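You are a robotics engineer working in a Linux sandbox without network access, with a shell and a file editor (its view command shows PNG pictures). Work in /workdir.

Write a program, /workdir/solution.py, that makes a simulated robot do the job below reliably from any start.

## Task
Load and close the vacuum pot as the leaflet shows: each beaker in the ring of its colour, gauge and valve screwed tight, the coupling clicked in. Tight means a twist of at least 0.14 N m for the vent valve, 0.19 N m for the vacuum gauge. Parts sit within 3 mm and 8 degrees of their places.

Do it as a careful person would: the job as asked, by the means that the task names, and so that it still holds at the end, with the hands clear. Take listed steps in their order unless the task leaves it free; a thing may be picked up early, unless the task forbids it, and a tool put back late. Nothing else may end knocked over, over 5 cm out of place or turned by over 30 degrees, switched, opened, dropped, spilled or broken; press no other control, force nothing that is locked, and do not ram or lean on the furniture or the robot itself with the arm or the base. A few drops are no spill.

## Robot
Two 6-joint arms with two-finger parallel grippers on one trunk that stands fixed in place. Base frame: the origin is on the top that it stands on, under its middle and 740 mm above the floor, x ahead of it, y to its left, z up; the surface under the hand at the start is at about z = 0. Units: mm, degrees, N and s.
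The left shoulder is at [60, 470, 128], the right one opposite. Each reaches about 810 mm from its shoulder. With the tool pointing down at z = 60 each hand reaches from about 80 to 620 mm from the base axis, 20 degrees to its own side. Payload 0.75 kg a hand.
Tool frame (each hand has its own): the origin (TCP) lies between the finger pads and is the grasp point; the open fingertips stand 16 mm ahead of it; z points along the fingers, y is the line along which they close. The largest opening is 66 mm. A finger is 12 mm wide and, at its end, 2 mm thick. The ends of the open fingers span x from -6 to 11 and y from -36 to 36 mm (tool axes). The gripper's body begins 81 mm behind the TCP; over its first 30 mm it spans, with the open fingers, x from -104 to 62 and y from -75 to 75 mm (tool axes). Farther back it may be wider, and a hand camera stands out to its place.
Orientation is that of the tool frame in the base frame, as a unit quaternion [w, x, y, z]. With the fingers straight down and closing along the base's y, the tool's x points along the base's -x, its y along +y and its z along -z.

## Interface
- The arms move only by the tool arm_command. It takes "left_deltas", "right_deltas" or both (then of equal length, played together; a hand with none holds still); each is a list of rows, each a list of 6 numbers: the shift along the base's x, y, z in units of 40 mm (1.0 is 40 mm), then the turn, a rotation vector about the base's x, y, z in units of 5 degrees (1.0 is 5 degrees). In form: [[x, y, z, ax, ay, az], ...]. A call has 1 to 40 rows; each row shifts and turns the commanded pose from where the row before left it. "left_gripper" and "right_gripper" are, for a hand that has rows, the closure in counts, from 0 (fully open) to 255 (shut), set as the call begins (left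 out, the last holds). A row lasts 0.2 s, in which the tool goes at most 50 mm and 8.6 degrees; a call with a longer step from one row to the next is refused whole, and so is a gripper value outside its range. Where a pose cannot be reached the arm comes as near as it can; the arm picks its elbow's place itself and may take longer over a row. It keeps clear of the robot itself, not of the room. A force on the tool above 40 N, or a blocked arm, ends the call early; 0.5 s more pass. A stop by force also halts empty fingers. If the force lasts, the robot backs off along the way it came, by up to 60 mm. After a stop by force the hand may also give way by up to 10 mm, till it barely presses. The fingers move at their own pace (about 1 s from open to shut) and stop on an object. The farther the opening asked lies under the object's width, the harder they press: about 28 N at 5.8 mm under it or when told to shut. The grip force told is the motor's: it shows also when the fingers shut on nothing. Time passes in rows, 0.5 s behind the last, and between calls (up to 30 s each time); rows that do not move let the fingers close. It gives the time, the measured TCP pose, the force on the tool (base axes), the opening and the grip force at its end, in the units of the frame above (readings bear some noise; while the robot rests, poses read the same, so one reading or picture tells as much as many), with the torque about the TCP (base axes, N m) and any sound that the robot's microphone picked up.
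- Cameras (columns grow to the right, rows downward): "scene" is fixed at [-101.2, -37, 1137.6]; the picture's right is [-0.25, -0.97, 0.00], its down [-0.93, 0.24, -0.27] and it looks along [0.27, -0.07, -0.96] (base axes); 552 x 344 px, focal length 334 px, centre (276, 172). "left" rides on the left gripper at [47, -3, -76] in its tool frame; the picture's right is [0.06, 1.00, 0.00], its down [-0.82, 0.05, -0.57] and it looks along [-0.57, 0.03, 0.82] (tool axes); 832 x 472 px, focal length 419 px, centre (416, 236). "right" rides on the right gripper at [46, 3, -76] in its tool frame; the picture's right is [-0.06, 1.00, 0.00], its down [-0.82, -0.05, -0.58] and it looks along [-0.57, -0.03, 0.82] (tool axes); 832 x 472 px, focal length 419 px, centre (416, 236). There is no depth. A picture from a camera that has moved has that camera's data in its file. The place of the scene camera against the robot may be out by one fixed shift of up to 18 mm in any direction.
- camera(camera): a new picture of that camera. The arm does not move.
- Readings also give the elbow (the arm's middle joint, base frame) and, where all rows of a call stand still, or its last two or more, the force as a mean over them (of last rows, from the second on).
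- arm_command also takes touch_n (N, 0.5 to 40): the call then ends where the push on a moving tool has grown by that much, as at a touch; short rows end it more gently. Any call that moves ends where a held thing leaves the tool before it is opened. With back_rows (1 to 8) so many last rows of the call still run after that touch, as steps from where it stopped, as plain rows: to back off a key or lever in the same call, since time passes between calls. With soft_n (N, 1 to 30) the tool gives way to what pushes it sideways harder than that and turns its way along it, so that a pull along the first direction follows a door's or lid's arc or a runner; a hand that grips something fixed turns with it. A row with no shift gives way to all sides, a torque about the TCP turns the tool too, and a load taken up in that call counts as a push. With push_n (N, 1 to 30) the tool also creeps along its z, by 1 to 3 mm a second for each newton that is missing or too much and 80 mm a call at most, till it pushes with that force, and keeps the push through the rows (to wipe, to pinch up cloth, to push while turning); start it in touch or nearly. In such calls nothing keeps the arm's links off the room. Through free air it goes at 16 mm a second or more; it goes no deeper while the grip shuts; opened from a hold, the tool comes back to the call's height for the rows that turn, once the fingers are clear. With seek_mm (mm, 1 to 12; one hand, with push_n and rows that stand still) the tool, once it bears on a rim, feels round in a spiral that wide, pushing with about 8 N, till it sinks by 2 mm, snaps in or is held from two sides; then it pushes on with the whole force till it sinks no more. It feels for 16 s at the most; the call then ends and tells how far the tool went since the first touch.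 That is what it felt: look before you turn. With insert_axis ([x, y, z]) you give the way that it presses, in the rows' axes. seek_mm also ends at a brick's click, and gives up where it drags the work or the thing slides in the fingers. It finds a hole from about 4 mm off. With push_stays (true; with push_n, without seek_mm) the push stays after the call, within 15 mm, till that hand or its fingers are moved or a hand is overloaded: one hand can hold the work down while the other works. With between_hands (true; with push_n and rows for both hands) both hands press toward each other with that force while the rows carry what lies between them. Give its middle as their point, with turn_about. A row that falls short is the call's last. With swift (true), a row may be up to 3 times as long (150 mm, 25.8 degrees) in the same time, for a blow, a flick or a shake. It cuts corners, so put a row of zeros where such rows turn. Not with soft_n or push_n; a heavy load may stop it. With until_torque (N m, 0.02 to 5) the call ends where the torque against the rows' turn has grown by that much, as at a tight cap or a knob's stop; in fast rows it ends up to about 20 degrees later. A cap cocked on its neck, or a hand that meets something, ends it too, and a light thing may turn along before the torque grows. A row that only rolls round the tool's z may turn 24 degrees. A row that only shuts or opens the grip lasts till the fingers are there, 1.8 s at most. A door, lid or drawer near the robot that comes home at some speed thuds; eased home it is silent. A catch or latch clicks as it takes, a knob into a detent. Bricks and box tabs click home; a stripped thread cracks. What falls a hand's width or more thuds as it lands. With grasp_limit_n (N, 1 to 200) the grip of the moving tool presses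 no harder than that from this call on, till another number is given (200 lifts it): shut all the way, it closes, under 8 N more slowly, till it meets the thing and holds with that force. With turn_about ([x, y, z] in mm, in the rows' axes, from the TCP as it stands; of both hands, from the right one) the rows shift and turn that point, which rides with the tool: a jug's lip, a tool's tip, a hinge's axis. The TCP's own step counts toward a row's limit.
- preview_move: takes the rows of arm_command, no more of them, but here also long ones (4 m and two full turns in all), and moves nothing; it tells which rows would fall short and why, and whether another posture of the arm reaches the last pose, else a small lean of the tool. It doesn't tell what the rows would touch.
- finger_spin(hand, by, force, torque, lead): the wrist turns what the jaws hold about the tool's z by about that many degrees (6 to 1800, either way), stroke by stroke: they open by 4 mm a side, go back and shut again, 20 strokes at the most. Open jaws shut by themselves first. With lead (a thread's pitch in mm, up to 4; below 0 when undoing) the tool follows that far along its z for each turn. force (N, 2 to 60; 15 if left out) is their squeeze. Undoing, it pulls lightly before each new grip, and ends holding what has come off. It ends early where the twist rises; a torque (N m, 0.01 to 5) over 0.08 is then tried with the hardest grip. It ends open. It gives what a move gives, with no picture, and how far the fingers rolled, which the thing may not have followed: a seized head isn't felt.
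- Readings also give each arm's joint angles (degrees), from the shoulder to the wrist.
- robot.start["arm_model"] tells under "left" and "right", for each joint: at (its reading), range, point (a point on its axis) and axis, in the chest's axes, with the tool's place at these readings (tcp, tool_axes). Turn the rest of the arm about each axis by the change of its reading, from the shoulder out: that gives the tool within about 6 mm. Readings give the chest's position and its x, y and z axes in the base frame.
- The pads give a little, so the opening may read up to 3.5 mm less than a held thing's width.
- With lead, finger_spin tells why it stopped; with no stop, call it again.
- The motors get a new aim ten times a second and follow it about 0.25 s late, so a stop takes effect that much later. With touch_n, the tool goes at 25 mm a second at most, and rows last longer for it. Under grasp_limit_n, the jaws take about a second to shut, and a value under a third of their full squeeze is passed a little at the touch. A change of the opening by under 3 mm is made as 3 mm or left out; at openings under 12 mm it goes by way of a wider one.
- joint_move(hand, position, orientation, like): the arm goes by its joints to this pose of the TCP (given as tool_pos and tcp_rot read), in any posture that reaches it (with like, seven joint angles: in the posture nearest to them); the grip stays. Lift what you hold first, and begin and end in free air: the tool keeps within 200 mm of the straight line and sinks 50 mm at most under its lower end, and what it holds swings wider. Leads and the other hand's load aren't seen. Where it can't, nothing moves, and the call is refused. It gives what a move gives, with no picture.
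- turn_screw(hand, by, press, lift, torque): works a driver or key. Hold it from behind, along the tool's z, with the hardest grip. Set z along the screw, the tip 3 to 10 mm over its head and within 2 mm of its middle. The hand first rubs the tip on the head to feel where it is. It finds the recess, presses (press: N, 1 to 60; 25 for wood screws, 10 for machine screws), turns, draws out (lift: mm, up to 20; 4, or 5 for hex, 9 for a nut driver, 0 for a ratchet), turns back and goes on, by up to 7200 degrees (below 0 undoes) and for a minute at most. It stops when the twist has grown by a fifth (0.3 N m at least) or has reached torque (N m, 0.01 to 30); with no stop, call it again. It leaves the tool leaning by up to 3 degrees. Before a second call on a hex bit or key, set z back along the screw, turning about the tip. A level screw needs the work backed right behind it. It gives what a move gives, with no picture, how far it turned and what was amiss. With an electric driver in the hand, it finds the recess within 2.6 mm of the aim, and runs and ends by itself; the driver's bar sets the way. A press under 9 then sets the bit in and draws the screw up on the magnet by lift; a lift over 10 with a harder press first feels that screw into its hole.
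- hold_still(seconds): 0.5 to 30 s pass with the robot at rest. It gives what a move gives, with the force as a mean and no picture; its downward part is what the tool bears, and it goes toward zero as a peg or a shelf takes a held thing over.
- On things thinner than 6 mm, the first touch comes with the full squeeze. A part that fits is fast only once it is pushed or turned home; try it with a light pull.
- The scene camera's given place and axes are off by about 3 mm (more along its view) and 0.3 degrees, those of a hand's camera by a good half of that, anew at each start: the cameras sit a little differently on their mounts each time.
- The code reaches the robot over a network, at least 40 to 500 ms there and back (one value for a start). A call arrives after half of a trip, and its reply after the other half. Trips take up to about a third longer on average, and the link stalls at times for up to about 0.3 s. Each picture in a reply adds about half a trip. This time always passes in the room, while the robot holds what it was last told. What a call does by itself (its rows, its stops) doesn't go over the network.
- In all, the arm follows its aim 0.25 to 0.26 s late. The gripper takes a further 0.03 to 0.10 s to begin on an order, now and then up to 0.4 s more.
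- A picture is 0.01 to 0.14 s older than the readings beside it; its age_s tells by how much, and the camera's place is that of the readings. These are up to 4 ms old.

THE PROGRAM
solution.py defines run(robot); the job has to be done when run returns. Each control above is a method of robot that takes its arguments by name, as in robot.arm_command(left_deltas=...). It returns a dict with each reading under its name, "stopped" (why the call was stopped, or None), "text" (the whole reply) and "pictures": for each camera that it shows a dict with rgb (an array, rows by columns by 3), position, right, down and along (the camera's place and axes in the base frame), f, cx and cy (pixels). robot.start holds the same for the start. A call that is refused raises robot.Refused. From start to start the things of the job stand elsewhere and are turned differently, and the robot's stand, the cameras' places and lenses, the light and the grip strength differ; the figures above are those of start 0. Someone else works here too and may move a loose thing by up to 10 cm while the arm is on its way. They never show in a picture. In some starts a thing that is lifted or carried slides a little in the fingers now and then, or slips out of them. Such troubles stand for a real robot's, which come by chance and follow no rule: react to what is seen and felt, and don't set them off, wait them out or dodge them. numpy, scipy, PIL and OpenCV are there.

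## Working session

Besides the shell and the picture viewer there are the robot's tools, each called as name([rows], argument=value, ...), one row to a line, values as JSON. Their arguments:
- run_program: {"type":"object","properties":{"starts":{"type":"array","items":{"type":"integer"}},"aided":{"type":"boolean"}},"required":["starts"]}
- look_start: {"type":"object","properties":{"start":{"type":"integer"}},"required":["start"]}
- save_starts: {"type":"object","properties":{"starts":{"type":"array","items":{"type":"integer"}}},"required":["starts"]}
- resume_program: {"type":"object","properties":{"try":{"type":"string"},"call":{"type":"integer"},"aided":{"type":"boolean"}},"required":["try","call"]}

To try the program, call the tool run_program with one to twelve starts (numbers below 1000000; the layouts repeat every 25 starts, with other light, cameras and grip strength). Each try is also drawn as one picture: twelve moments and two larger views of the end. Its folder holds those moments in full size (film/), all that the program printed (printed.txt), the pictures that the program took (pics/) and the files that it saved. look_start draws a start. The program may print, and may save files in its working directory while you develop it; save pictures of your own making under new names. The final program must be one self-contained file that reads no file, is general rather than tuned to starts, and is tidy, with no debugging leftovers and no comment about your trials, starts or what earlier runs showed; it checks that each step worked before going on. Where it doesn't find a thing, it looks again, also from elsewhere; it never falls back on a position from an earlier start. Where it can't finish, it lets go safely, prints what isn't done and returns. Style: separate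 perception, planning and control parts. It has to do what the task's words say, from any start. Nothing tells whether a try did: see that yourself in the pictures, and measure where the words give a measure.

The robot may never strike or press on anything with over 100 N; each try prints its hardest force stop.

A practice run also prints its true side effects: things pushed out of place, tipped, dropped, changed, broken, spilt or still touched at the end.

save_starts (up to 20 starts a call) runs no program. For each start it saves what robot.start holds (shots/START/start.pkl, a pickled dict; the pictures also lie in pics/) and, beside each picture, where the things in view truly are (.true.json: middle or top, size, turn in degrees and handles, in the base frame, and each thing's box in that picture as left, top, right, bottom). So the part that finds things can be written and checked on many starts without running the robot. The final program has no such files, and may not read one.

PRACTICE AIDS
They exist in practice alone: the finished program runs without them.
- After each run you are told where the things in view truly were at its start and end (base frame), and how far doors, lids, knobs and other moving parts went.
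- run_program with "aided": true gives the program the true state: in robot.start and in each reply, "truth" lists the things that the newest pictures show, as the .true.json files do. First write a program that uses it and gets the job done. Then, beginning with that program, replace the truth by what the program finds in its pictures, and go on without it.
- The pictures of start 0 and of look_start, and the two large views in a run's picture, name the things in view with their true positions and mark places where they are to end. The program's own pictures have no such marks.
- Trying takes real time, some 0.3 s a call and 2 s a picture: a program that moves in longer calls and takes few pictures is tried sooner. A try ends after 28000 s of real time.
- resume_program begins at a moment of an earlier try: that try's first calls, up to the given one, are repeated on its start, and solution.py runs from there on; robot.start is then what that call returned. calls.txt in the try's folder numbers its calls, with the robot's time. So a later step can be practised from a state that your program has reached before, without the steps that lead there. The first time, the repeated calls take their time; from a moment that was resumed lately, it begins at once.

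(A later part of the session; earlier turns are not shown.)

```bash
cd /workdir; ls; wc -l src/*; cat src/10_geometry.py src/20_perception.py
```

```text
dev
pics
runs
shots
solution.py
src
start0
  192 src/10_geometry.py
  213 src/20_perception.py
  357 src/25_scene.py
  215 src/30_control.py
  207 src/40_plan.py
  357 src/50_job.py
 1541 total
"""Load and close the vacuum pot.

The program has four parts:

* geometry:   rigid motions and the kinematics of the two arms,
* perception: models of the things, fitted to the hand cameras' pictures together
              with the errors of the arms, so that the robot calibrates itself as it looks,
* control:    moving a soft, sticking arm to where it is meant to be,
* planning:   the leaflet's steps, each one checked and if need be done again.

Units are mm, degrees, N and s. Poses are 4 x 4 matrices in the base frame.
"""
import itertools

import cv2
import numpy as np
from scipy.spatial.transform import Rotation


class Setback(Exception):
    """A step did not go as planned."""


# --------------------------------------------------------------------------------------
# Geometry
# --------------------------------------------------------------------------------------

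SIDES = ("left", "right")
MIRROR = {"left": -1.0, "right": 1.0}
UPPER_ARM = np.array([59.5, 0.0, 300.0])
FOREARM = 300.0
WRIST_TO_TCP = 199.8
TOOL_DOWN = np.diag([-1.0, 1.0, -1.0])


def turn(vector):
    """Rotation matrix of a rotation vector in degrees."""
    return cv2.Rodrigues(np.radians(np.asarray(vector, float)))[0]


def turn_vector(rotation):
    """Rotation vector, in degrees, of a rotation matrix."""
    return np.degrees(Rotation.from_matrix(rotation).as_rotvec())


def about_y(angle):
    return turn([0, angle, 0])


def about_z(angle):
    return turn([0, 0, angle])


def pose(position, rotation=None):
    result = np.eye(4)
    result[:3, 3] = position
    if rotation is not None:
        result[:3, :3] = rotation
    return result


def inverse(motion):
    return pose(-motion[:3, :3].T @ motion[:3, 3], motion[:3, :3].T)


def apply(motion, points):
    return np.asarray(points, float) @ motion[:3, :3].T + motion[:3, 3]


def shifted(motion, shift):
    return pose(motion[:3, 3] + shift, motion[:3, :3])


def at_height(motion, z):
    return shifted(motion, [0, 0, z - motion[2, 3]])


def wrap(angle):
    return (angle + 180.0) % 360.0 - 180.0


def bearing(vector):
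    return float(np.degrees(np.arctan2(vector[1], vector[0])))


def direction(angle):
    return about_z(angle)[:, 0]


def yaw_of(motion):
    return bearing(motion[:3, 0])


def tilt_of(motion):
    return float(np.degrees(np.arccos(np.clip(abs(motion[2, 2]), 0, 1))))


def tool_pose(position, heading, pitch=0.0):
    """Fingers down, the camera looking towards `heading`; `pitch` lifts the fingers that way."""
    return pose(position, about_z(heading) @ about_y(-pitch) @ TOOL_DOWN)


def heading_of(tool):
    return bearing(np.cross(tool[:3, 1], [0, 0, 1]))


def shoulder(side):
    return np.array([60.0, -470.0 * MIRROR[side], 128.0])


def azimuth(side, position):
    """Bearing of a place from the arm's shoulder."""
    return bearing(np.asarray(position)[:2] - shoulder(side)[:2])


def forward(side, joints):
    """Nominal TCP pose, and a point on each joint's axis with the axis itself."""
    sign = MIRROR[side]
    point, frame = shoulder(side), np.eye(3)
    links = (np.zeros(3), UPPER_ARM, [0, 0, FOREARM], np.zeros(3), np.zeros(3), [0, 0, WRIST_TO_TCP])
    points, axes = [], []
    for angle, rolls, link in zip(joints, (1, 0, 0, 1, 0, 1), links):
        axis = np.array([0.0, 0.0, sign] if rolls else [0.0, 1.0, 0.0])
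        points.append(point)
        axes.append(frame @ axis)
        frame = frame @ turn(axis * angle)
        point = point + frame @ link
    return pose(point, frame), np.array(points), np.array(axes)


def jacobian(side, joints, point):
    """Shift of `point` (mm) and turn of the tool (degrees) for one degree of each joint."""
    _, points, axes = forward(side, joints)
    return np.vstack([np.radians(np.cross(axes, point - points)).T, axes.T])


def solve_joints(side, tool):
    """Joint angles (elbow up) of a nominal TCP pose."""
    sign = MIRROR[side]
    wrist = tool[:3, 3] - WRIST_TO_TCP * tool[:3, 2] - shoulder(side)
    reach, upper = np.hypot(wrist[0], wrist[1]), np.linalg.norm(UPPER_ARM)
    crank = np.degrees(np.arctan2(UPPER_ARM[0], UPPER_ARM[2]))
    cosine = (wrist @ wrist - upper ** 2 - FOREARM ** 2) / (2 * upper * FOREARM)
    bend = np.arccos(np.clip(cosine, -1, 1))
    lean = np.arctan2(reach, wrist[2]) - np.arctan2(FOREARM * np.sin(bend), upper + FOREARM * np.cos(bend))
    waist, lift, elbow = bearing(wrist), np.degrees(lean) - crank, np.degrees(bend) + crank
    rest = (about_z(waist) @ about_y(lift + elbow)).T @ tool[:3, :3]
    return np.array([sign * waist, lift, elbow, sign * bearing(rest[:2, 2]),
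                     np.degrees(np.arccos(np.clip(rest[2, 2], -1, 1))),
                     sign * bearing([-rest[2, 0], rest[2, 1]])])


def within_range(joints):
    """Whether the joints keep a margin from their stops and from the stretched arm."""
    return bool(np.all(joints > [-170, -100, 22, -120, 8, -173]) and np.all(joints < [170, 67, 172, 120, 123, 173]))


def pose_error(actual, wanted, point=(0, 0, 0)):
    """Shift of a point of the tool, and turn, that lead from `actual` to `wanted`."""
    return np.r_[apply(wanted, point) - apply(actual, point), turn_vector(wanted[:3, :3] @ actual[:3, :3].T)]


class Calibration:
    """How an arm and its camera differ from their readings.

    The 17 errors are: joint offsets (6), shift (3) and tilt (2) of the arm's foot,
    shift (3) and turn (3) of the camera on its mount.
    """

    SPREAD = np.r_[0.8, 0.8, 0.8, 3.0, 3.0, 3.0, 5.0, 5.0, 3.0, 0.25, 0.25, [1.2] * 3, [0.15] * 3]

    def __init__(self, side, mount):
        self.side = side
        self.mount = mount
        self.errors = np.zeros(len(self.SPREAD))

    def _foot(self):
        centre = shoulder(self.side) * [1, 1, 0]
        tilt = turn([self.errors[9], self.errors[10], 0])
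        return pose(centre - tilt @ centre + self.errors[6:9], tilt)

    def tool(self, joints):
        return self._foot() @ forward(self.side, joints + self.errors[:6])[0]

    def joints(self, tool):
        return solve_joints(self.side, inverse(self._foot()) @ tool) - self.errors[:6]

    def camera_in_tool(self):
        return pose(self.mount[:3, 3] + self.errors[11:14], turn(self.errors[14:17]) @ self.mount[:3, :3])

    def camera(self, joints):
        return self.tool(joints) @ self.camera_in_tool()


# --------------------------------------------------------------------------------------
# Perception: pictures
# --------------------------------------------------------------------------------------

# Log ratios red/green and blue/green, log brightness against the picture's bright parts; then their spreads.
COLOURS = {
    "red": ((1.05, 0.04, -0.7), (0.7, 0.2, 1.1)),
    "orange": ((0.72, -0.44, -0.5), (0.22, 0.22, 0.8)),
    "blue": ((-0.4, 0.4, -0.7), (0.3, 0.24, 1.0)),
    "teal": ((-0.22, 0.0, -0.5), (0.16, 0.14, 0.7)),
    "brass": ((0.27, -0.95, -0.7), (0.2, 0.45, 1.2)),
    "white": ((0.0, -0.02, 0.3), (0.14, 0.14, 0.35)),
    "black": ((0.03, -0.03, -1.2), (0.2, 0.2, 0.8)),
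}

# A finger as its own camera sees it: x, y beyond half the opening, and z in the tool frame.
FINGER = np.array([[-26, 6, -57], [-1.5, 0, 16], [8.5, 0, 16], [20, 21, -35.5], [28, 23, -47], [28, 70, -47],
                   [-26, 110, -57]], float)


def camera_pose(shot):
    """The camera's pose as the readings give it."""
    left, _, right = np.linalg.svd(np.array([shot["right"], shot["down"], shot["along"]]).T)
    return pose(shot["position"], left @ right)


def sample(image, pixels):
    """An image's values at a two-dimensional array of places."""
    return cv2.remap(image, pixels.astype(np.float32), None, cv2.INTER_LINEAR)


class Picture:
    """A hand camera's picture, with the maps that models are matched against."""

    def __init__(self, shot, calibration, opening):
        self.calibration = calibration
        self.joints = solve_joints(calibration.side, camera_pose(shot) @ inverse(calibration.mount))
        self.focal = float(shot["f"])
        self.centre = np.array([shot["cx"], shot["cy"]], np.float32) - 0.5
        self.rgb = np.asarray(shot["rgb"], np.float32)
        smooth = cv2.GaussianBlur(np.sqrt(self.rgb + 8), (0, 0), 0.7)
        self.slope_x = cv2.Sobel(smooth, cv2.CV_32F, 1, 0, scale=1 / 8)
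        self.slope_y = cv2.Sobel(smooth, cv2.CV_32F, 0, 1, scale=1 / 8)
        self.clear = self._clear_of_fingers(opening)
        strength = np.sqrt((self.slope_x ** 2 + self.slope_y ** 2).sum(axis=2))
        self.grain = max(0.02, float(np.median(strength[self.clear > 0])))
        self._maps = {}

    @property
    def camera(self):
        return self.calibration.camera(self.joints)

    def _clear_of_fingers(self, opening):
        clear = np.ones(self.rgb.shape[:2], np.uint8)
        for sign in (1, -1):
            outline = apply(inverse(self.calibration.mount), (FINGER + [0, opening / 2, 0]) * [1, sign, 1])
            cv2.fillPoly(clear, [np.round(self.project(outline)).astype(np.int32)], 0)
        clear = cv2.erode(clear, cv2.getStructuringElement(cv2.MORPH_ELLIPSE, (17, 17)))
        return np.pad(clear[3:-3, 3:-3], 3).astype(np.float32)

    def project(self, points):
        """Pixels of points in the camera's frame."""
        return self.centre + self.focal * points[..., :2] / np.maximum(points[..., 2:], 1e-3)

    def normals(self, points, tangents):
        """Unit normals, in the picture, of edges in the camera's frame."""
        along = tangents[..., :2] * points[..., 2:] - points[..., :2] * tangents[..., 2:]
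        along = along / (np.hypot(along[..., :1], along[..., 1:]) + 1e-9)
        return np.concatenate([along[..., 1:], -along[..., :1]], axis=-1)

    def shows(self, points):
        return sample(self.clear, self.project(points)[None])[0] > 0.99

    def map(self, kind, blur):
        """How much each pixel has of a colour or, for "edges", of an edge with its doubled angle."""
        if (kind, blur) not in self._maps:
            if kind == "edges":
                xx, yy = (self.slope_x ** 2).sum(axis=2), (self.slope_y ** 2).sum(axis=2)
                field = np.dstack([xx - yy, 2 * (self.slope_x * self.slope_y).sum(axis=2)])
                field *= (self.clear / (xx + yy + (4 * self.grain) ** 2))[..., None]
            else:
                middle, spread = np.array(COLOURS[kind], np.float32)
                field = self.clear * np.exp(-0.5 * (((self.tones() - middle) / spread) ** 4).sum(axis=2))
            self._maps[kind, blur] = cv2.GaussianBlur(field, (0, 0), blur)
        return self._maps[kind, blur]

    def tones(self):
        if "tones" not in self._maps:
            red, green, blue = cv2.split(np.log(cv2.GaussianBlur(self.rgb, (0, 0), 0.8) + 6))
            bright = (red + green + blue) / 3
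            self._maps["tones"] = np.dstack([red - green, blue - green,
                                             bright - np.percentile(bright[self.clear > 0], 75)])
        return self._maps["tones"]

    def edges_near(self, pixels, normals, window):
        """For each model point, the offset along its normal of the likeliest edge, and a weight."""
        steps = np.arange(-window - 0.5, window + 0.75, 0.5)
        places = pixels[:, None] + steps[:, None] * normals[:, None]
        slope_x, slope_y = sample(self.slope_x, places), sample(self.slope_y, places)
        normal_x, normal_y = normals[:, 0, None, None], normals[:, 1, None, None]
        across = np.linalg.norm(slope_x * normal_x + slope_y * normal_y, axis=2)
        along = np.linalg.norm(slope_x * normal_y - slope_y * normal_x, axis=2)
        before, middle, after = across[:, :-2], across[:, 1:-1], across[:, 2:]
        peaks = (middle >= before) & (middle > after) & (middle > 1.7 * along[:, 1:-1]) & (middle > 2 * self.grain)
        peaks = peaks * middle / (middle + 4 * self.grain) * (sample(self.clear, places[:, 1:-1]) > 0.99)
        best = np.arange(len(pixels)), np.argmax(peaks * np.exp(-1.5 * (steps[1:-1] / window) ** 2), axis=1)
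        bend = np.minimum(before[best] - 2 * middle[best] + after[best], -1e-6)
        return steps[1:-1][best[1]] + np.clip(0.25 * (before[best] - after[best]) / bend, -0.5, 0.5), peaks[best]


# --------------------------------------------------------------------------------------
# Perception: what the things look like
# --------------------------------------------------------------------------------------

def circle(radius, z, x=0.0, y=0.0):
    """Points and tangents of a level circle."""
    angles = np.linspace(0, 2 * np.pi, int(np.clip(3 * radius, 24, 150)), endpoint=False)
    outward = np.c_[np.cos(angles), np.sin(angles), 0 * angles]
    return [x, y, z] + radius * outward, np.cross([0, 0, 1], outward)


def line(start, end):
    start, span = np.array(start, float), np.subtract(end, start)
    count = int(np.clip(np.linalg.norm(span) / 2, 6, 40))
    return start + np.linspace(0.1, 0.9, count)[:, None] * span, np.tile(span / np.linalg.norm(span), (count, 1))


def lines(*corners):
    return [line(start, end) for start, end in zip(corners, corners[1:])]


class Shape:
    """A thing's edges, colours and bulk in its own frame, whose origin is the middle of its foot.

    patches: (colour, points); walls: cones (foot radius, foot z, top radius, top z) round the z axis, which
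    show as outlines; solids: tubes (x, y, inner radius, outer radius, foot z, top z), which hide what is behind.
    """

    def __init__(self, edges, patches=(), walls=(), solids=(), keyed=False):
        self.edges, self.patches, self.walls, self.solids, self.keyed = edges, patches, walls, solids, keyed
        points = np.vstack([points for points, _ in edges])
        self.radius = float(np.hypot(points[:, 0], points[:, 1]).max())
        self.height = float(points[:, 2].max())
        self.size = len(points)
        self.sketch = [np.vstack([part[np.linspace(0, len(part), int(1.8 * len(part) ** 0.5), False, dtype=int)]
                                  for part in parts]) for parts in zip(*edges)]

    def outline(self, eye):
        """Points, tangents and edge numbers of all that may show as an edge from `eye`."""
        edges = list(self.edges)
        for foot_radius, foot_z, top_radius, top_z in self.walls:
            level = foot_radius + (top_radius - foot_radius) * (eye[2] - foot_z) / (top_z - foot_z)
            spread = np.degrees(np.arccos(np.clip(level / max(np.hypot(eye[0], eye[1]), 1e-6), -1, 1)))
            for sign in (1, -1):
                outward = direction(bearing(eye) + sign * spread)
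                edges.append(line(foot_radius * outward + [0, 0, foot_z], top_radius * outward + [0, 0, top_z]))
        numbers = np.concatenate([np.full(len(points), number) for number, (points, _) in enumerate(edges)])
        return np.vstack([points for points, _ in edges]), np.vstack([tangents for _, tangents in edges]), numbers

    def hides(self, points, eye):
        """Which of the points lie behind this shape's bulk."""
        hidden = np.zeros(len(points), bool)
        rays = eye - points
        rise = np.where(np.abs(rays[:, 2]) < 1e-6, 1e-6, rays[:, 2])
        for x, y, inner, outer, foot, top in self.solids:
            enter, leave = np.clip(np.sort([(foot + 0.3 - points[:, 2]) / rise, (top - 0.3 - points[:, 2]) / rise], 0), 0, 1)
            start, run = points[:, :2] - [x, y], rays[:, :2]
            nearest = np.clip(-(start * run).sum(axis=1) / ((run ** 2).sum(axis=1) + 1e-9), enter, leave)
            first, closest, last = (np.linalg.norm(start + part[:, None] * run, axis=1) for part in (enter, nearest, leave))
            hidden |= (leave > enter) & (closest < outer - 0.2) & (np.maximum(first, last) > inner + 0.2)
        return hidden


BOARD_TOP = 8.0
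SEATS = [("red", (30.4, 30.4)), ("white", (-30.4, 30.4)), ("grey", (30.4, -30.4)), ("red", (-30.4, -30.4))]
PORT_SPACING = 60.0

POT = Shape(
    [circle(78.7, 74), circle(80.3, 74), circle(92.5, 69), circle(78.0, 8.6),
     *lines((78, -3.9, 45.6), (69.1, -3.9, 45.6), (69.1, 3.9, 45.6), (78, 3.9, 45.6)),
     *(line((x, y, 10), (x, y, 45)) for x in (69.1, 78) for y in (-3.9, 3.9))],
    solids=[(0, 0, 78.7, 80.3, 0, 74), (0, 0, 80, 92.5, 66, 69), (73.3, 0, 0, 4, 8, 45.6)], keyed=True)
CARRIER = Shape(
    [circle(75.2, 4), circle(7, 58), *(circle(radius, 16, *seat) for _, seat in SEATS for radius in (17.7, 21.5)),
     *lines((75, -5.4, 4), (67.1, -5.4, 4), (67.1, 5.4, 4), (75, 5.4, 4))],
    patches=[("teal", circle(70, 4)[0][::5]),
             *((colour, circle(19.6, 16, *seat)[0][::4]) for colour, seat in SEATS if colour != "grey")],
    walls=[(7, 4, 7, 58)],
    solids=[(0, 0, 0, 75.2, 0, 4), (0, 0, 0, 7, 4, 58), *((*seat, 17.7, 21.5, 4, 16) for _, seat in SEATS)], keyed=True)
BEAKER_EDGES = [circle(19.5, 52), circle(17.5, 52), circle(17.4, 40.4)]
RESIN = np.vstack([circle(radius, 40.4)[0] for radius in (5, 10, 14)])
BEAKER_SOLIDS = [(0, 0, 0, 17, 0, 40.4)]
PLAIN_BEAKER = Shape(BEAKER_EDGES, solids=BEAKER_SOLIDS)
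RED_BEAKER = Shape(BEAKER_EDGES, [("red", circle(12, 40.4)[0])], solids=BEAKER_SOLIDS)
RING = Shape([circle(radius, z) for radius in (92, 82) for z in (12, 0)], [("orange", circle(87, 12)[0][::2])],
             solids=[(0, 0, 82, 92, 0, 12)])
LID = Shape(
    [circle(93, 24), circle(93, 14), *lines((11, -74, 44), (11, 74, 44), (-11, 74, 44), (-11, -74, 44), (11, -74, 44)),
     *(circle(radius, 44, 0, y) for y in (PORT_SPACING, -PORT_SPACING) for radius in (9.7, 5.5)),
     circle(9.7, 44), circle(7.5, 44)],
    patches=[("red", circle(7.6, 44, 0, PORT_SPACING)[0][::2]), ("blue", circle(7.6, 44, 0, -PORT_SPACING)[0][::2])],
    solids=[(0, y, 0, 11, 24, 44) for y in range(-63, 64, 9)], keyed=True)
GAUGE = Shape([circle(20.05, 42.3), circle(23.05, 41), circle(23, 22)],
              [("white", circle(12, 42.3)[0]), ("black", circle(21.7, 41.4)[0][::2])],
              walls=[(23, 22, 23, 41)], solids=[(0, 0, 0, 22.8, 22, 41)])
VALVE = Shape([circle(12.18, 42), circle(12.3, 24.5), circle(3.65, 42)],
              [("red", circle(8.5, 42)[0]), ("brass", circle(1.5, 42.5)[0][::4])],
              walls=[(12.8, 26, 12.8, 40)], solids=[(0, 0, 0, 12.3, 24.5, 42)])
COUPLING = Shape([circle(3.9, 52), circle(4.75, 35), circle(8.8, 33.7), circle(8.7, 14.5)],
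                 [("blue", circle(7, 33.7)[0]), ("brass", circle(2, 52)[0][::3])],
                 walls=[(4.7, 35, 4.7, 49), (8.9, 14.5, 8.9, 33.7)], solids=[(0, 0, 0, 4.4, 35, 52), (0, 0, 0, 8.7, 14.5, 33.7)])
```

```bash
cd /workdir; cat src/25_scene.py
```

```text
# --------------------------------------------------------------------------------------
# Perception: where the things are
# --------------------------------------------------------------------------------------

def motions(offsets):
    """Poses of shifts and rotation vectors, six numbers each."""
    offsets = np.asarray(offsets, float)
    result = np.tile(np.eye(4), offsets.shape[:-1] + (1, 1))
    result[..., :3, :3] = Rotation.from_rotvec(np.radians(offsets[..., 3:])).as_matrix()
    result[..., :3, 3] = offsets[..., :3]
    return result


def offset_between(first, second):
    return pose_error(np.eye(4), inverse(first) @ second)


def variances(sideways, height, tilt, yaw):
    return np.diag(np.square([sideways, sideways, height, tilt, tilt, yaw], dtype=float))


SEARCH_REACH = 190.0
STANDING = variances(2, 0.1, 0.05, 2)
MISLAID = variances(30, 0.1, 0.05, 30)


def grid(*axes):
    return np.array(np.meshgrid(*axes, indexing="ij"), float).reshape(len(axes), -1).T


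def steps_within(reach, step):
    count = int(np.ceil(reach / step))
    return np.arange(-count, count + 1) * step


def upright(place, z):
    return pose([place[0, 3], place[1, 3], z], about_z(yaw_of(place)))


class Thing:
    """Something on the table. Its `place` is given against the tool of the arm that holds it (`holder`), or
    against the thing that it has been put on (`base`), or else in the base frame."""

    def __init__(self, name, shape, foot_z):
        self.name, self.shape, self.foot_z = name, shape, foot_z
        self.place = pose([0, 0, foot_z])
        self.holder = self.base = None
        self.known = False

    @property
    def pose(self):
        if self.holder:
            return self.holder.tool @ self.place
        return self.base.pose @ self.place if self.base else self.place

    @property
    def stack(self):
        """The thing itself and all that it rests on."""
        return [self] + (self.base.stack if self.base else [])

    @property
    def position(self):
        return self.pose[:3, 3]

    def seen_from(self, picture):
        """Its pose in a picture's camera frame."""
        if self.holder and self.holder.calibration is picture.calibration:
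            return inverse(picture.calibration.camera_in_tool()) @ self.place
        return inverse(picture.camera) @ self.pose

    def pixel_size(self, picture):
        """How many mm a pixel spans at its top."""
        return np.linalg.norm(apply(self.seen_from(picture), [0, 0, self.shape.height])) / picture.focal


class Sighting:
    """A shape fitted to the edges of one picture.

    `seen` is its pose in the camera's frame; an offset d from there has the log likelihood
    pull.d - d.information.d / 2. `support` is the share of its edges in view that the picture bears out.
    """

    def __init__(self, picture, outline, start, prior, window):
        self.picture, self.seen = picture, start
        self.information, self.pull = np.zeros((6, 6)), np.zeros(6)
        self.support = self.count = 0
        points, tangents, numbers = outline
        stiffness = np.linalg.inv(prior)
        for width in np.r_[np.geomspace(window, 2.0, 2 + int(window / 2)), 2.0]:
            shown = picture.shows(apply(self.seen, points))
            if shown.sum() < 12:
                self.support = 0
                return
            self._refine(points[shown], tangents[shown], numbers[shown], width, start, stiffness)

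    def _refine(self, points, tangents, numbers, window, start, stiffness):
        """One robust step. Each edge has an offset of its own, for errors of the model and for blur."""
        picture, rotation = self.picture, self.seen[:3, :3]
        placed = apply(self.seen, points)
        normals = picture.normals(placed, tangents @ rotation.T)
        misfit, quality = picture.edges_near(picture.project(placed), normals, window)
        scale = picture.focal / placed[:, 2:]
        outward = scale * np.c_[normals, -(normals * placed[:, :2]).sum(axis=1) / placed[:, 2]] @ rotation
        own = numbers[:, None] == np.unique(numbers)
        slopes = np.c_[outward, np.radians(np.cross(points, outward)), own]
        restraint = np.diag(np.r_[np.zeros(6), 1 / (0.25 ** 2 + (0.12 * (scale.T @ own)[0] / own.sum(axis=0)) ** 2)])
        prior = np.pad(stiffness, (0, own.shape[1]))
        drift = np.pad(offset_between(start, self.seen), (0, own.shape[1]))
        noise, step = window / 4, np.zeros(slopes.shape[1])
        for _ in range(4):
            weights = quality / (noise ** 2 + (misfit - slopes @ step) ** 2)
            normal = slopes.T @ (weights[:, None] * slopes) + restraint
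            step = np.linalg.solve(normal + prior, slopes.T @ (weights * misfit) - prior @ drift)
        self.seen = self.seen @ motions(step[:6])
        self.information = normal[:6, :6] - normal[:6, 6:] @ np.linalg.solve(normal[6:, 6:], normal[6:, :6])
        self.pull = stiffness @ (drift + step)[:6]
        self.count = len(points)
        self.support = float(np.mean((quality > 0) & (np.abs(misfit - slopes @ step) < 0.8)))
        self.detail = numbers, misfit - slopes[:, :6] @ step[:6], quality, scale[:, 0], picture.project(placed), normals


class Scene:
    """A Kalman filter over the errors of both arms and the places of all things."""

    GATE = 30.0
    NOISE = variances(0.15, 0.25, 0.15, 0.15)

    def __init__(self, calibrations, things):
        self.calibrations, self.things = list(calibrations), list(things)
        sizes = [len(Calibration.SPREAD)] * len(self.calibrations) + [6] * len(self.things)
        self.slots = {member: slice(end - size, end)
                      for member, size, end in zip(self.calibrations + self.things, sizes, np.cumsum(sizes))}
        self.covariance = np.zeros((sum(sizes), sum(sizes)))
        self.dice = np.random.default_rng(0)
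        for calibration in self.calibrations:
            self.forget(calibration, np.diag(Calibration.SPREAD ** 2))

    def forget(self, member, covariance):
        """Keep the estimate of an arm's errors or of a thing's place, but start its uncertainty afresh."""
        slot = self.slots[member]
        self.covariance[slot, :] = self.covariance[:, slot] = 0
        self.covariance[slot, slot] = covariance

    def loosen(self, thing, covariance):
        self.covariance[self.slots[thing], self.slots[thing]] += covariance

    def put(self, thing, place, covariance, holder=None, base=None):
        thing.place, thing.holder, thing.base, thing.known = place, holder, base, True
        self.forget(thing, covariance)

    def slopes(self, thing, picture):
        """How the thing's pose in a picture depends on the state."""
        seen = thing.seen_from(picture)
        slopes = np.zeros((6, len(self.covariance)))
        for member in thing.stack:
            relative = inverse(member.pose) @ thing.pose
            slopes[:3, self.slots[member]] = relative[:3, :3].T @ np.c_[np.eye(3), np.radians(np.cross(relative[:3, 3], np.eye(3)))]
            slopes[3:, self.slots[member]] = relative[:3, :3].T @ np.eye(6)[3:]
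        for calibration in {picture.calibration, thing.holder.calibration if thing.holder else picture.calibration}:
            for index, errors in enumerate(np.eye(len(Calibration.SPREAD)) * 1e-3):
                calibration.errors += errors
                slopes[:, self.slots[calibration].start + index] = offset_between(seen, thing.seen_from(picture)) / 1e-3
                calibration.errors -= errors
        return slopes

    def uncertainty(self, thing, picture):
        slopes = self.slopes(thing, picture)
        return slopes @ self.covariance @ slopes.T + self.NOISE

    def fuse(self, thing, sighting, roughness=1.0):
        """Take a sighting in, unless it is too surprising; returns how surprising it is."""
        slopes = self.slopes(thing, sighting.picture)
        shared = self.covariance @ slopes.T
        expected = slopes @ shared + self.NOISE * roughness ** 2
        information = sighting.information
        predicted = offset_between(sighting.seen, thing.seen_from(sighting.picture))
        gain = np.linalg.inv(np.eye(6) + information @ expected)
        force = gain @ (sighting.pull - information @ predicted)
        final = predicted + expected @ force
        surprise = final @ information @ final - 2 * sighting.pull @ final + force @ expected @ force
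        if surprise < self.GATE:
            change = shared @ force
            self.covariance -= shared @ gain @ information @ shared.T
            self.covariance = (self.covariance + self.covariance.T) / 2
            for calibration in self.calibrations:
                calibration.errors += change[self.slots[calibration]]
            for other in self.things:
                other.place = other.place @ motions(change[self.slots[other]])
        return surprise

    def hidden(self, thing, seen, points, picture):
        """Which points of a thing, at the pose `seen`, lie behind itself or another thing."""
        hidden = thing.shape.hides(points, inverse(seen)[:3, 3])
        for other in self.things:
            if other.known and other is not thing:
                to_other = inverse(other.seen_from(picture))
                hidden |= other.shape.hides(apply(to_other @ seen, points), to_other[:3, 3])
        return hidden

    def fit(self, thing, picture, seen, prior, window):
        points, tangents, numbers = thing.shape.outline(inverse(seen)[:3, 3])
        open_view = ~self.hidden(thing, seen, points, picture)
        if open_view.sum() < 12:
            open_view[:] = False
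        return Sighting(picture, (points[open_view], tangents[open_view], numbers[open_view]), seen, prior, window)

    def match(self, thing, picture, poses, blur):
        """How well the picture's edges and colours go with the thing at each of many poses in the camera's frame."""
        shape, middle = thing.shape, poses[len(poses) // 2]
        points, tangents = shape.sketch
        kept = ~shape.hides(points, inverse(middle)[:3, 3])
        rotations = poses[:, :3, :3].transpose(0, 2, 1).astype(np.float32)
        origins = poses[:, None, :3, 3].astype(np.float32)
        placed = points[kept].astype(np.float32) @ rotations + origins
        normals = picture.normals(placed, tangents[kept].astype(np.float32) @ rotations)
        field = sample(picture.map("edges", blur), picture.project(placed))
        scores = np.mean(field[..., 0] * (normals[..., 0] ** 2 - normals[..., 1] ** 2)
                         + field[..., 1] * 2 * normals[..., 0] * normals[..., 1], axis=1)
        for colour, patch in shape.patches:
            pixels = picture.project(patch.astype(np.float32) @ rotations + origins)
            scores += 0.6 / len(shape.patches) * sample(picture.map(colour, blur), pixels).mean(axis=1)
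        return scores

    def search(self, thing, pictures, reach, turning=0.0):
        """The offsets from its place, within `reach` and `turning`, at which the thing matches the pictures best."""
        views = [(picture, thing.seen_from(picture)) for picture in pictures]
        pixel = min(thing.pixel_size(picture) for picture in pictures)
        deviations = np.sqrt(np.diag(self.uncertainty(thing, pictures[0])))
        rise, tilt = deviations[2], deviations[3:5].max()
        rises = [0.0] if rise * thing.shape.radius < 500 * pixel ** 2 else [-1.3 * rise, 0.0, 1.3 * rise]

        def scores(offsets, step):
            blur, poses = float(np.ceil(1.1 * step / pixel)) / 2, motions(offsets)
            return sum(self.match(thing, picture, seen @ poses, blur) for picture, seen in views)

        def refine(peak):
            for scale in (1.0, 0.7, 0.45, 0.3):
                fineness = max(scale * step, 2 * pixel)
                if thing.shape.keyed and scale in (1.0, 0.45):
                    near = grid(*peak[:5], steps_within(turning, fineness))
                    peak = near[np.argmax(scores(near, fineness))]
                ray = inverse(views[0][1] @ motions(peak))[:3, 3]
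                draws = scale * self.dice.normal(size=(150, 6)) * [step / 2, step / 2, rise, tilt, tilt, step * thing.shape.keyed]
                draws[:, :2] += draws[:, 2:3] * np.clip(ray[:2] / ray[2], -2, 2)
                near = peak + np.vstack([np.zeros(6), draws])
                rated = scores(near, fineness)
                peak = near[np.argmax(rated)]
            return rated.max(), peak

        step = max(4 * pixel, reach / (50 if thing.shape.radius < 50 else 32))
        offsets = grid(steps_within(reach, step), steps_within(reach, step), rises, 0, 0, 0)
        offsets = offsets[self.is_vacant(thing, apply(thing.pose, offsets[:, :3]))]
        coarse, found = scores(offsets, step) if len(offsets) else np.zeros(1), []
        least = max(0.6 * coarse.max(), 0.02)
        while len(found) < 5 and coarse.max() > least:
            peak = offsets[np.argmax(coarse)]
            coarse[np.hypot(*(offsets - peak)[:, :2].T) < 2.5 * step] = -np.inf
            found.append(refine(peak))
        found.sort(key=lambda candidate: -candidate[0])
        return [peak for score, peak in found if score >= 0.8 * found[0][0]]

    def is_vacant(self, thing, positions):
        """Whether no other thing of a like size is known to stand at each of the positions."""
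        vacant = np.ones(len(positions), bool)
        for other in self.things:
            if other.known and other is not thing and max(other.shape.radius, thing.shape.radius) < 30:
                apart = positions - other.position
                vacant &= (np.hypot(apart[:, 0], apart[:, 1]) > other.shape.radius) | (np.abs(apart[:, 2]) > 30)
        return vacant

    def sight(self, thing, picture, reach=0.0, turning=0.0):
        """Fit the thing where it is expected, or within `reach` of there; None if it does not show."""
        seen, spread = thing.seen_from(picture), self.uncertainty(thing, picture)
        pixel = thing.pixel_size(picture)
        deviations = np.sqrt(np.diag(spread))
        reach, turning = max(reach, 3 * deviations[:2].max()), max(turning, min(3 * deviations[5], 180))
        blur = np.hypot(0.5 * deviations[2], thing.shape.radius * np.radians(deviations[3:5].max())) / pixel
        offsets = self.search(thing, [picture], reach, turning) if reach > 3 * pixel else [np.zeros(6)]
        support, share = (0.55, 0.15) if reach > 6 else (0.42, 0.05)
        prior = spread + variances(3 * pixel, 0.1, 0.1, 1.5)
        windows = [3.5] if blur < 1.5 else [3.5, 7.0]
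        fits = [self.fit(thing, picture, seen @ motions(offset), prior, window) for offset in offsets for window in windows]
        fits = [fit for fit in fits if fit.support > support and fit.count >= max(20, share * thing.shape.size)]
        return max(fits, key=lambda fit: fit.support * fit.count ** 0.5, default=None)

    def observe(self, thing, picture):
        """Refine a known thing's place, and the arm's errors, by a picture; returns whether it showed there."""
        sighting = self.sight(thing, picture)
        return sighting is not None and self.fuse(thing, sighting) < self.GATE

    def track(self, things, pictures, drifts):
        """Observe things that rest on one another, allowing ever more drift; returns whether any of them showed."""
        for drift in drifts:
            for thing in things:
                self.loosen(thing, drift)
            if any([self.observe(thing, picture) for thing in things for picture in pictures]):
                return True
        return False

    def calibrate(self, anchor, pictures):
        """A first estimate of an arm's errors from one large thing, which may be moved between two pictures."""
        calibration, height = pictures[0].calibration, anchor.place[2, 3]
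        sightings = []
        for picture in pictures:
            sighting = self.sight(anchor, picture, SEARCH_REACH, 40 if sightings else 180)
            if sighting and sighting.support > 0.6:
                sightings.append(sighting)
                anchor.place = upright(picture.camera @ sighting.seen, height)
        if len(sightings) < 4:
            return False

        def explain(moved_at):
            calibration.errors[:] = 0
            for roughness in (20, 6, 4):
                self.forget(calibration, np.diag(Calibration.SPREAD ** 2))
                cost = 8.0 if moved_at else 0.0
                for number, sighting in enumerate(sightings):
                    if number in (0, moved_at):
                        self.put(anchor, upright(sighting.picture.camera @ sighting.seen, height), MISLAID)
                    cost += min(self.fuse(anchor, sighting, roughness), self.GATE)
            return cost + np.sum((calibration.errors / Calibration.SPREAD) ** 2)

        explain(min(range(len(sightings)), key=explain))
        return True

    def discover(self, thing, pictures, reach):
        """Look for a standing thing, with all that it rests on, within `reach` of its place in several pictures at once."""
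        bottom, origin = thing.stack[-1], thing.pose
        place = bottom.place
        for offset in self.search(thing, pictures, reach, 180):
            bottom.place = upright(origin @ motions(offset) @ inverse(origin) @ place, place[2, 3])
            if any(self.sight(thing, picture) for picture in pictures):
                return True
        bottom.place = place
        return False

    def reconcile(self, pictures, roughness):
        """Estimate everything afresh from pictures of standing things, starting from what is known so far."""
        things = [thing for thing in self.things if thing.known]
        sightings = [(thing, self.sight(thing, picture)) for picture in pictures for thing in things]
        sightings = sorted((pair for pair in sightings if pair[1]), key=lambda pair: -pair[1].support * pair[1].count)
        for calibration in self.calibrations:
            self.forget(calibration, np.diag(Calibration.SPREAD ** 2))
        for thing in things:
            self.put(thing, upright(thing.place, thing.foot_z), MISLAID)
        for thing, sighting in sightings:
            self.fuse(thing, sighting, roughness)

    def resin_brightness(self, beaker, picture):
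        """Log brightness of the resin in a beaker, leaving out glare; NaN where it does not show."""
        seen = beaker.seen_from(picture)
        shown = picture.shows(apply(seen, RESIN)) & ~self.hidden(beaker, seen, RESIN + [0, 0, 0.5], picture)
        if shown.mean() < 0.5:
            return np.nan
        return np.percentile(sample(picture.tones(), picture.project(apply(seen, RESIN[shown]))[None])[0, :, 2], 30)
```

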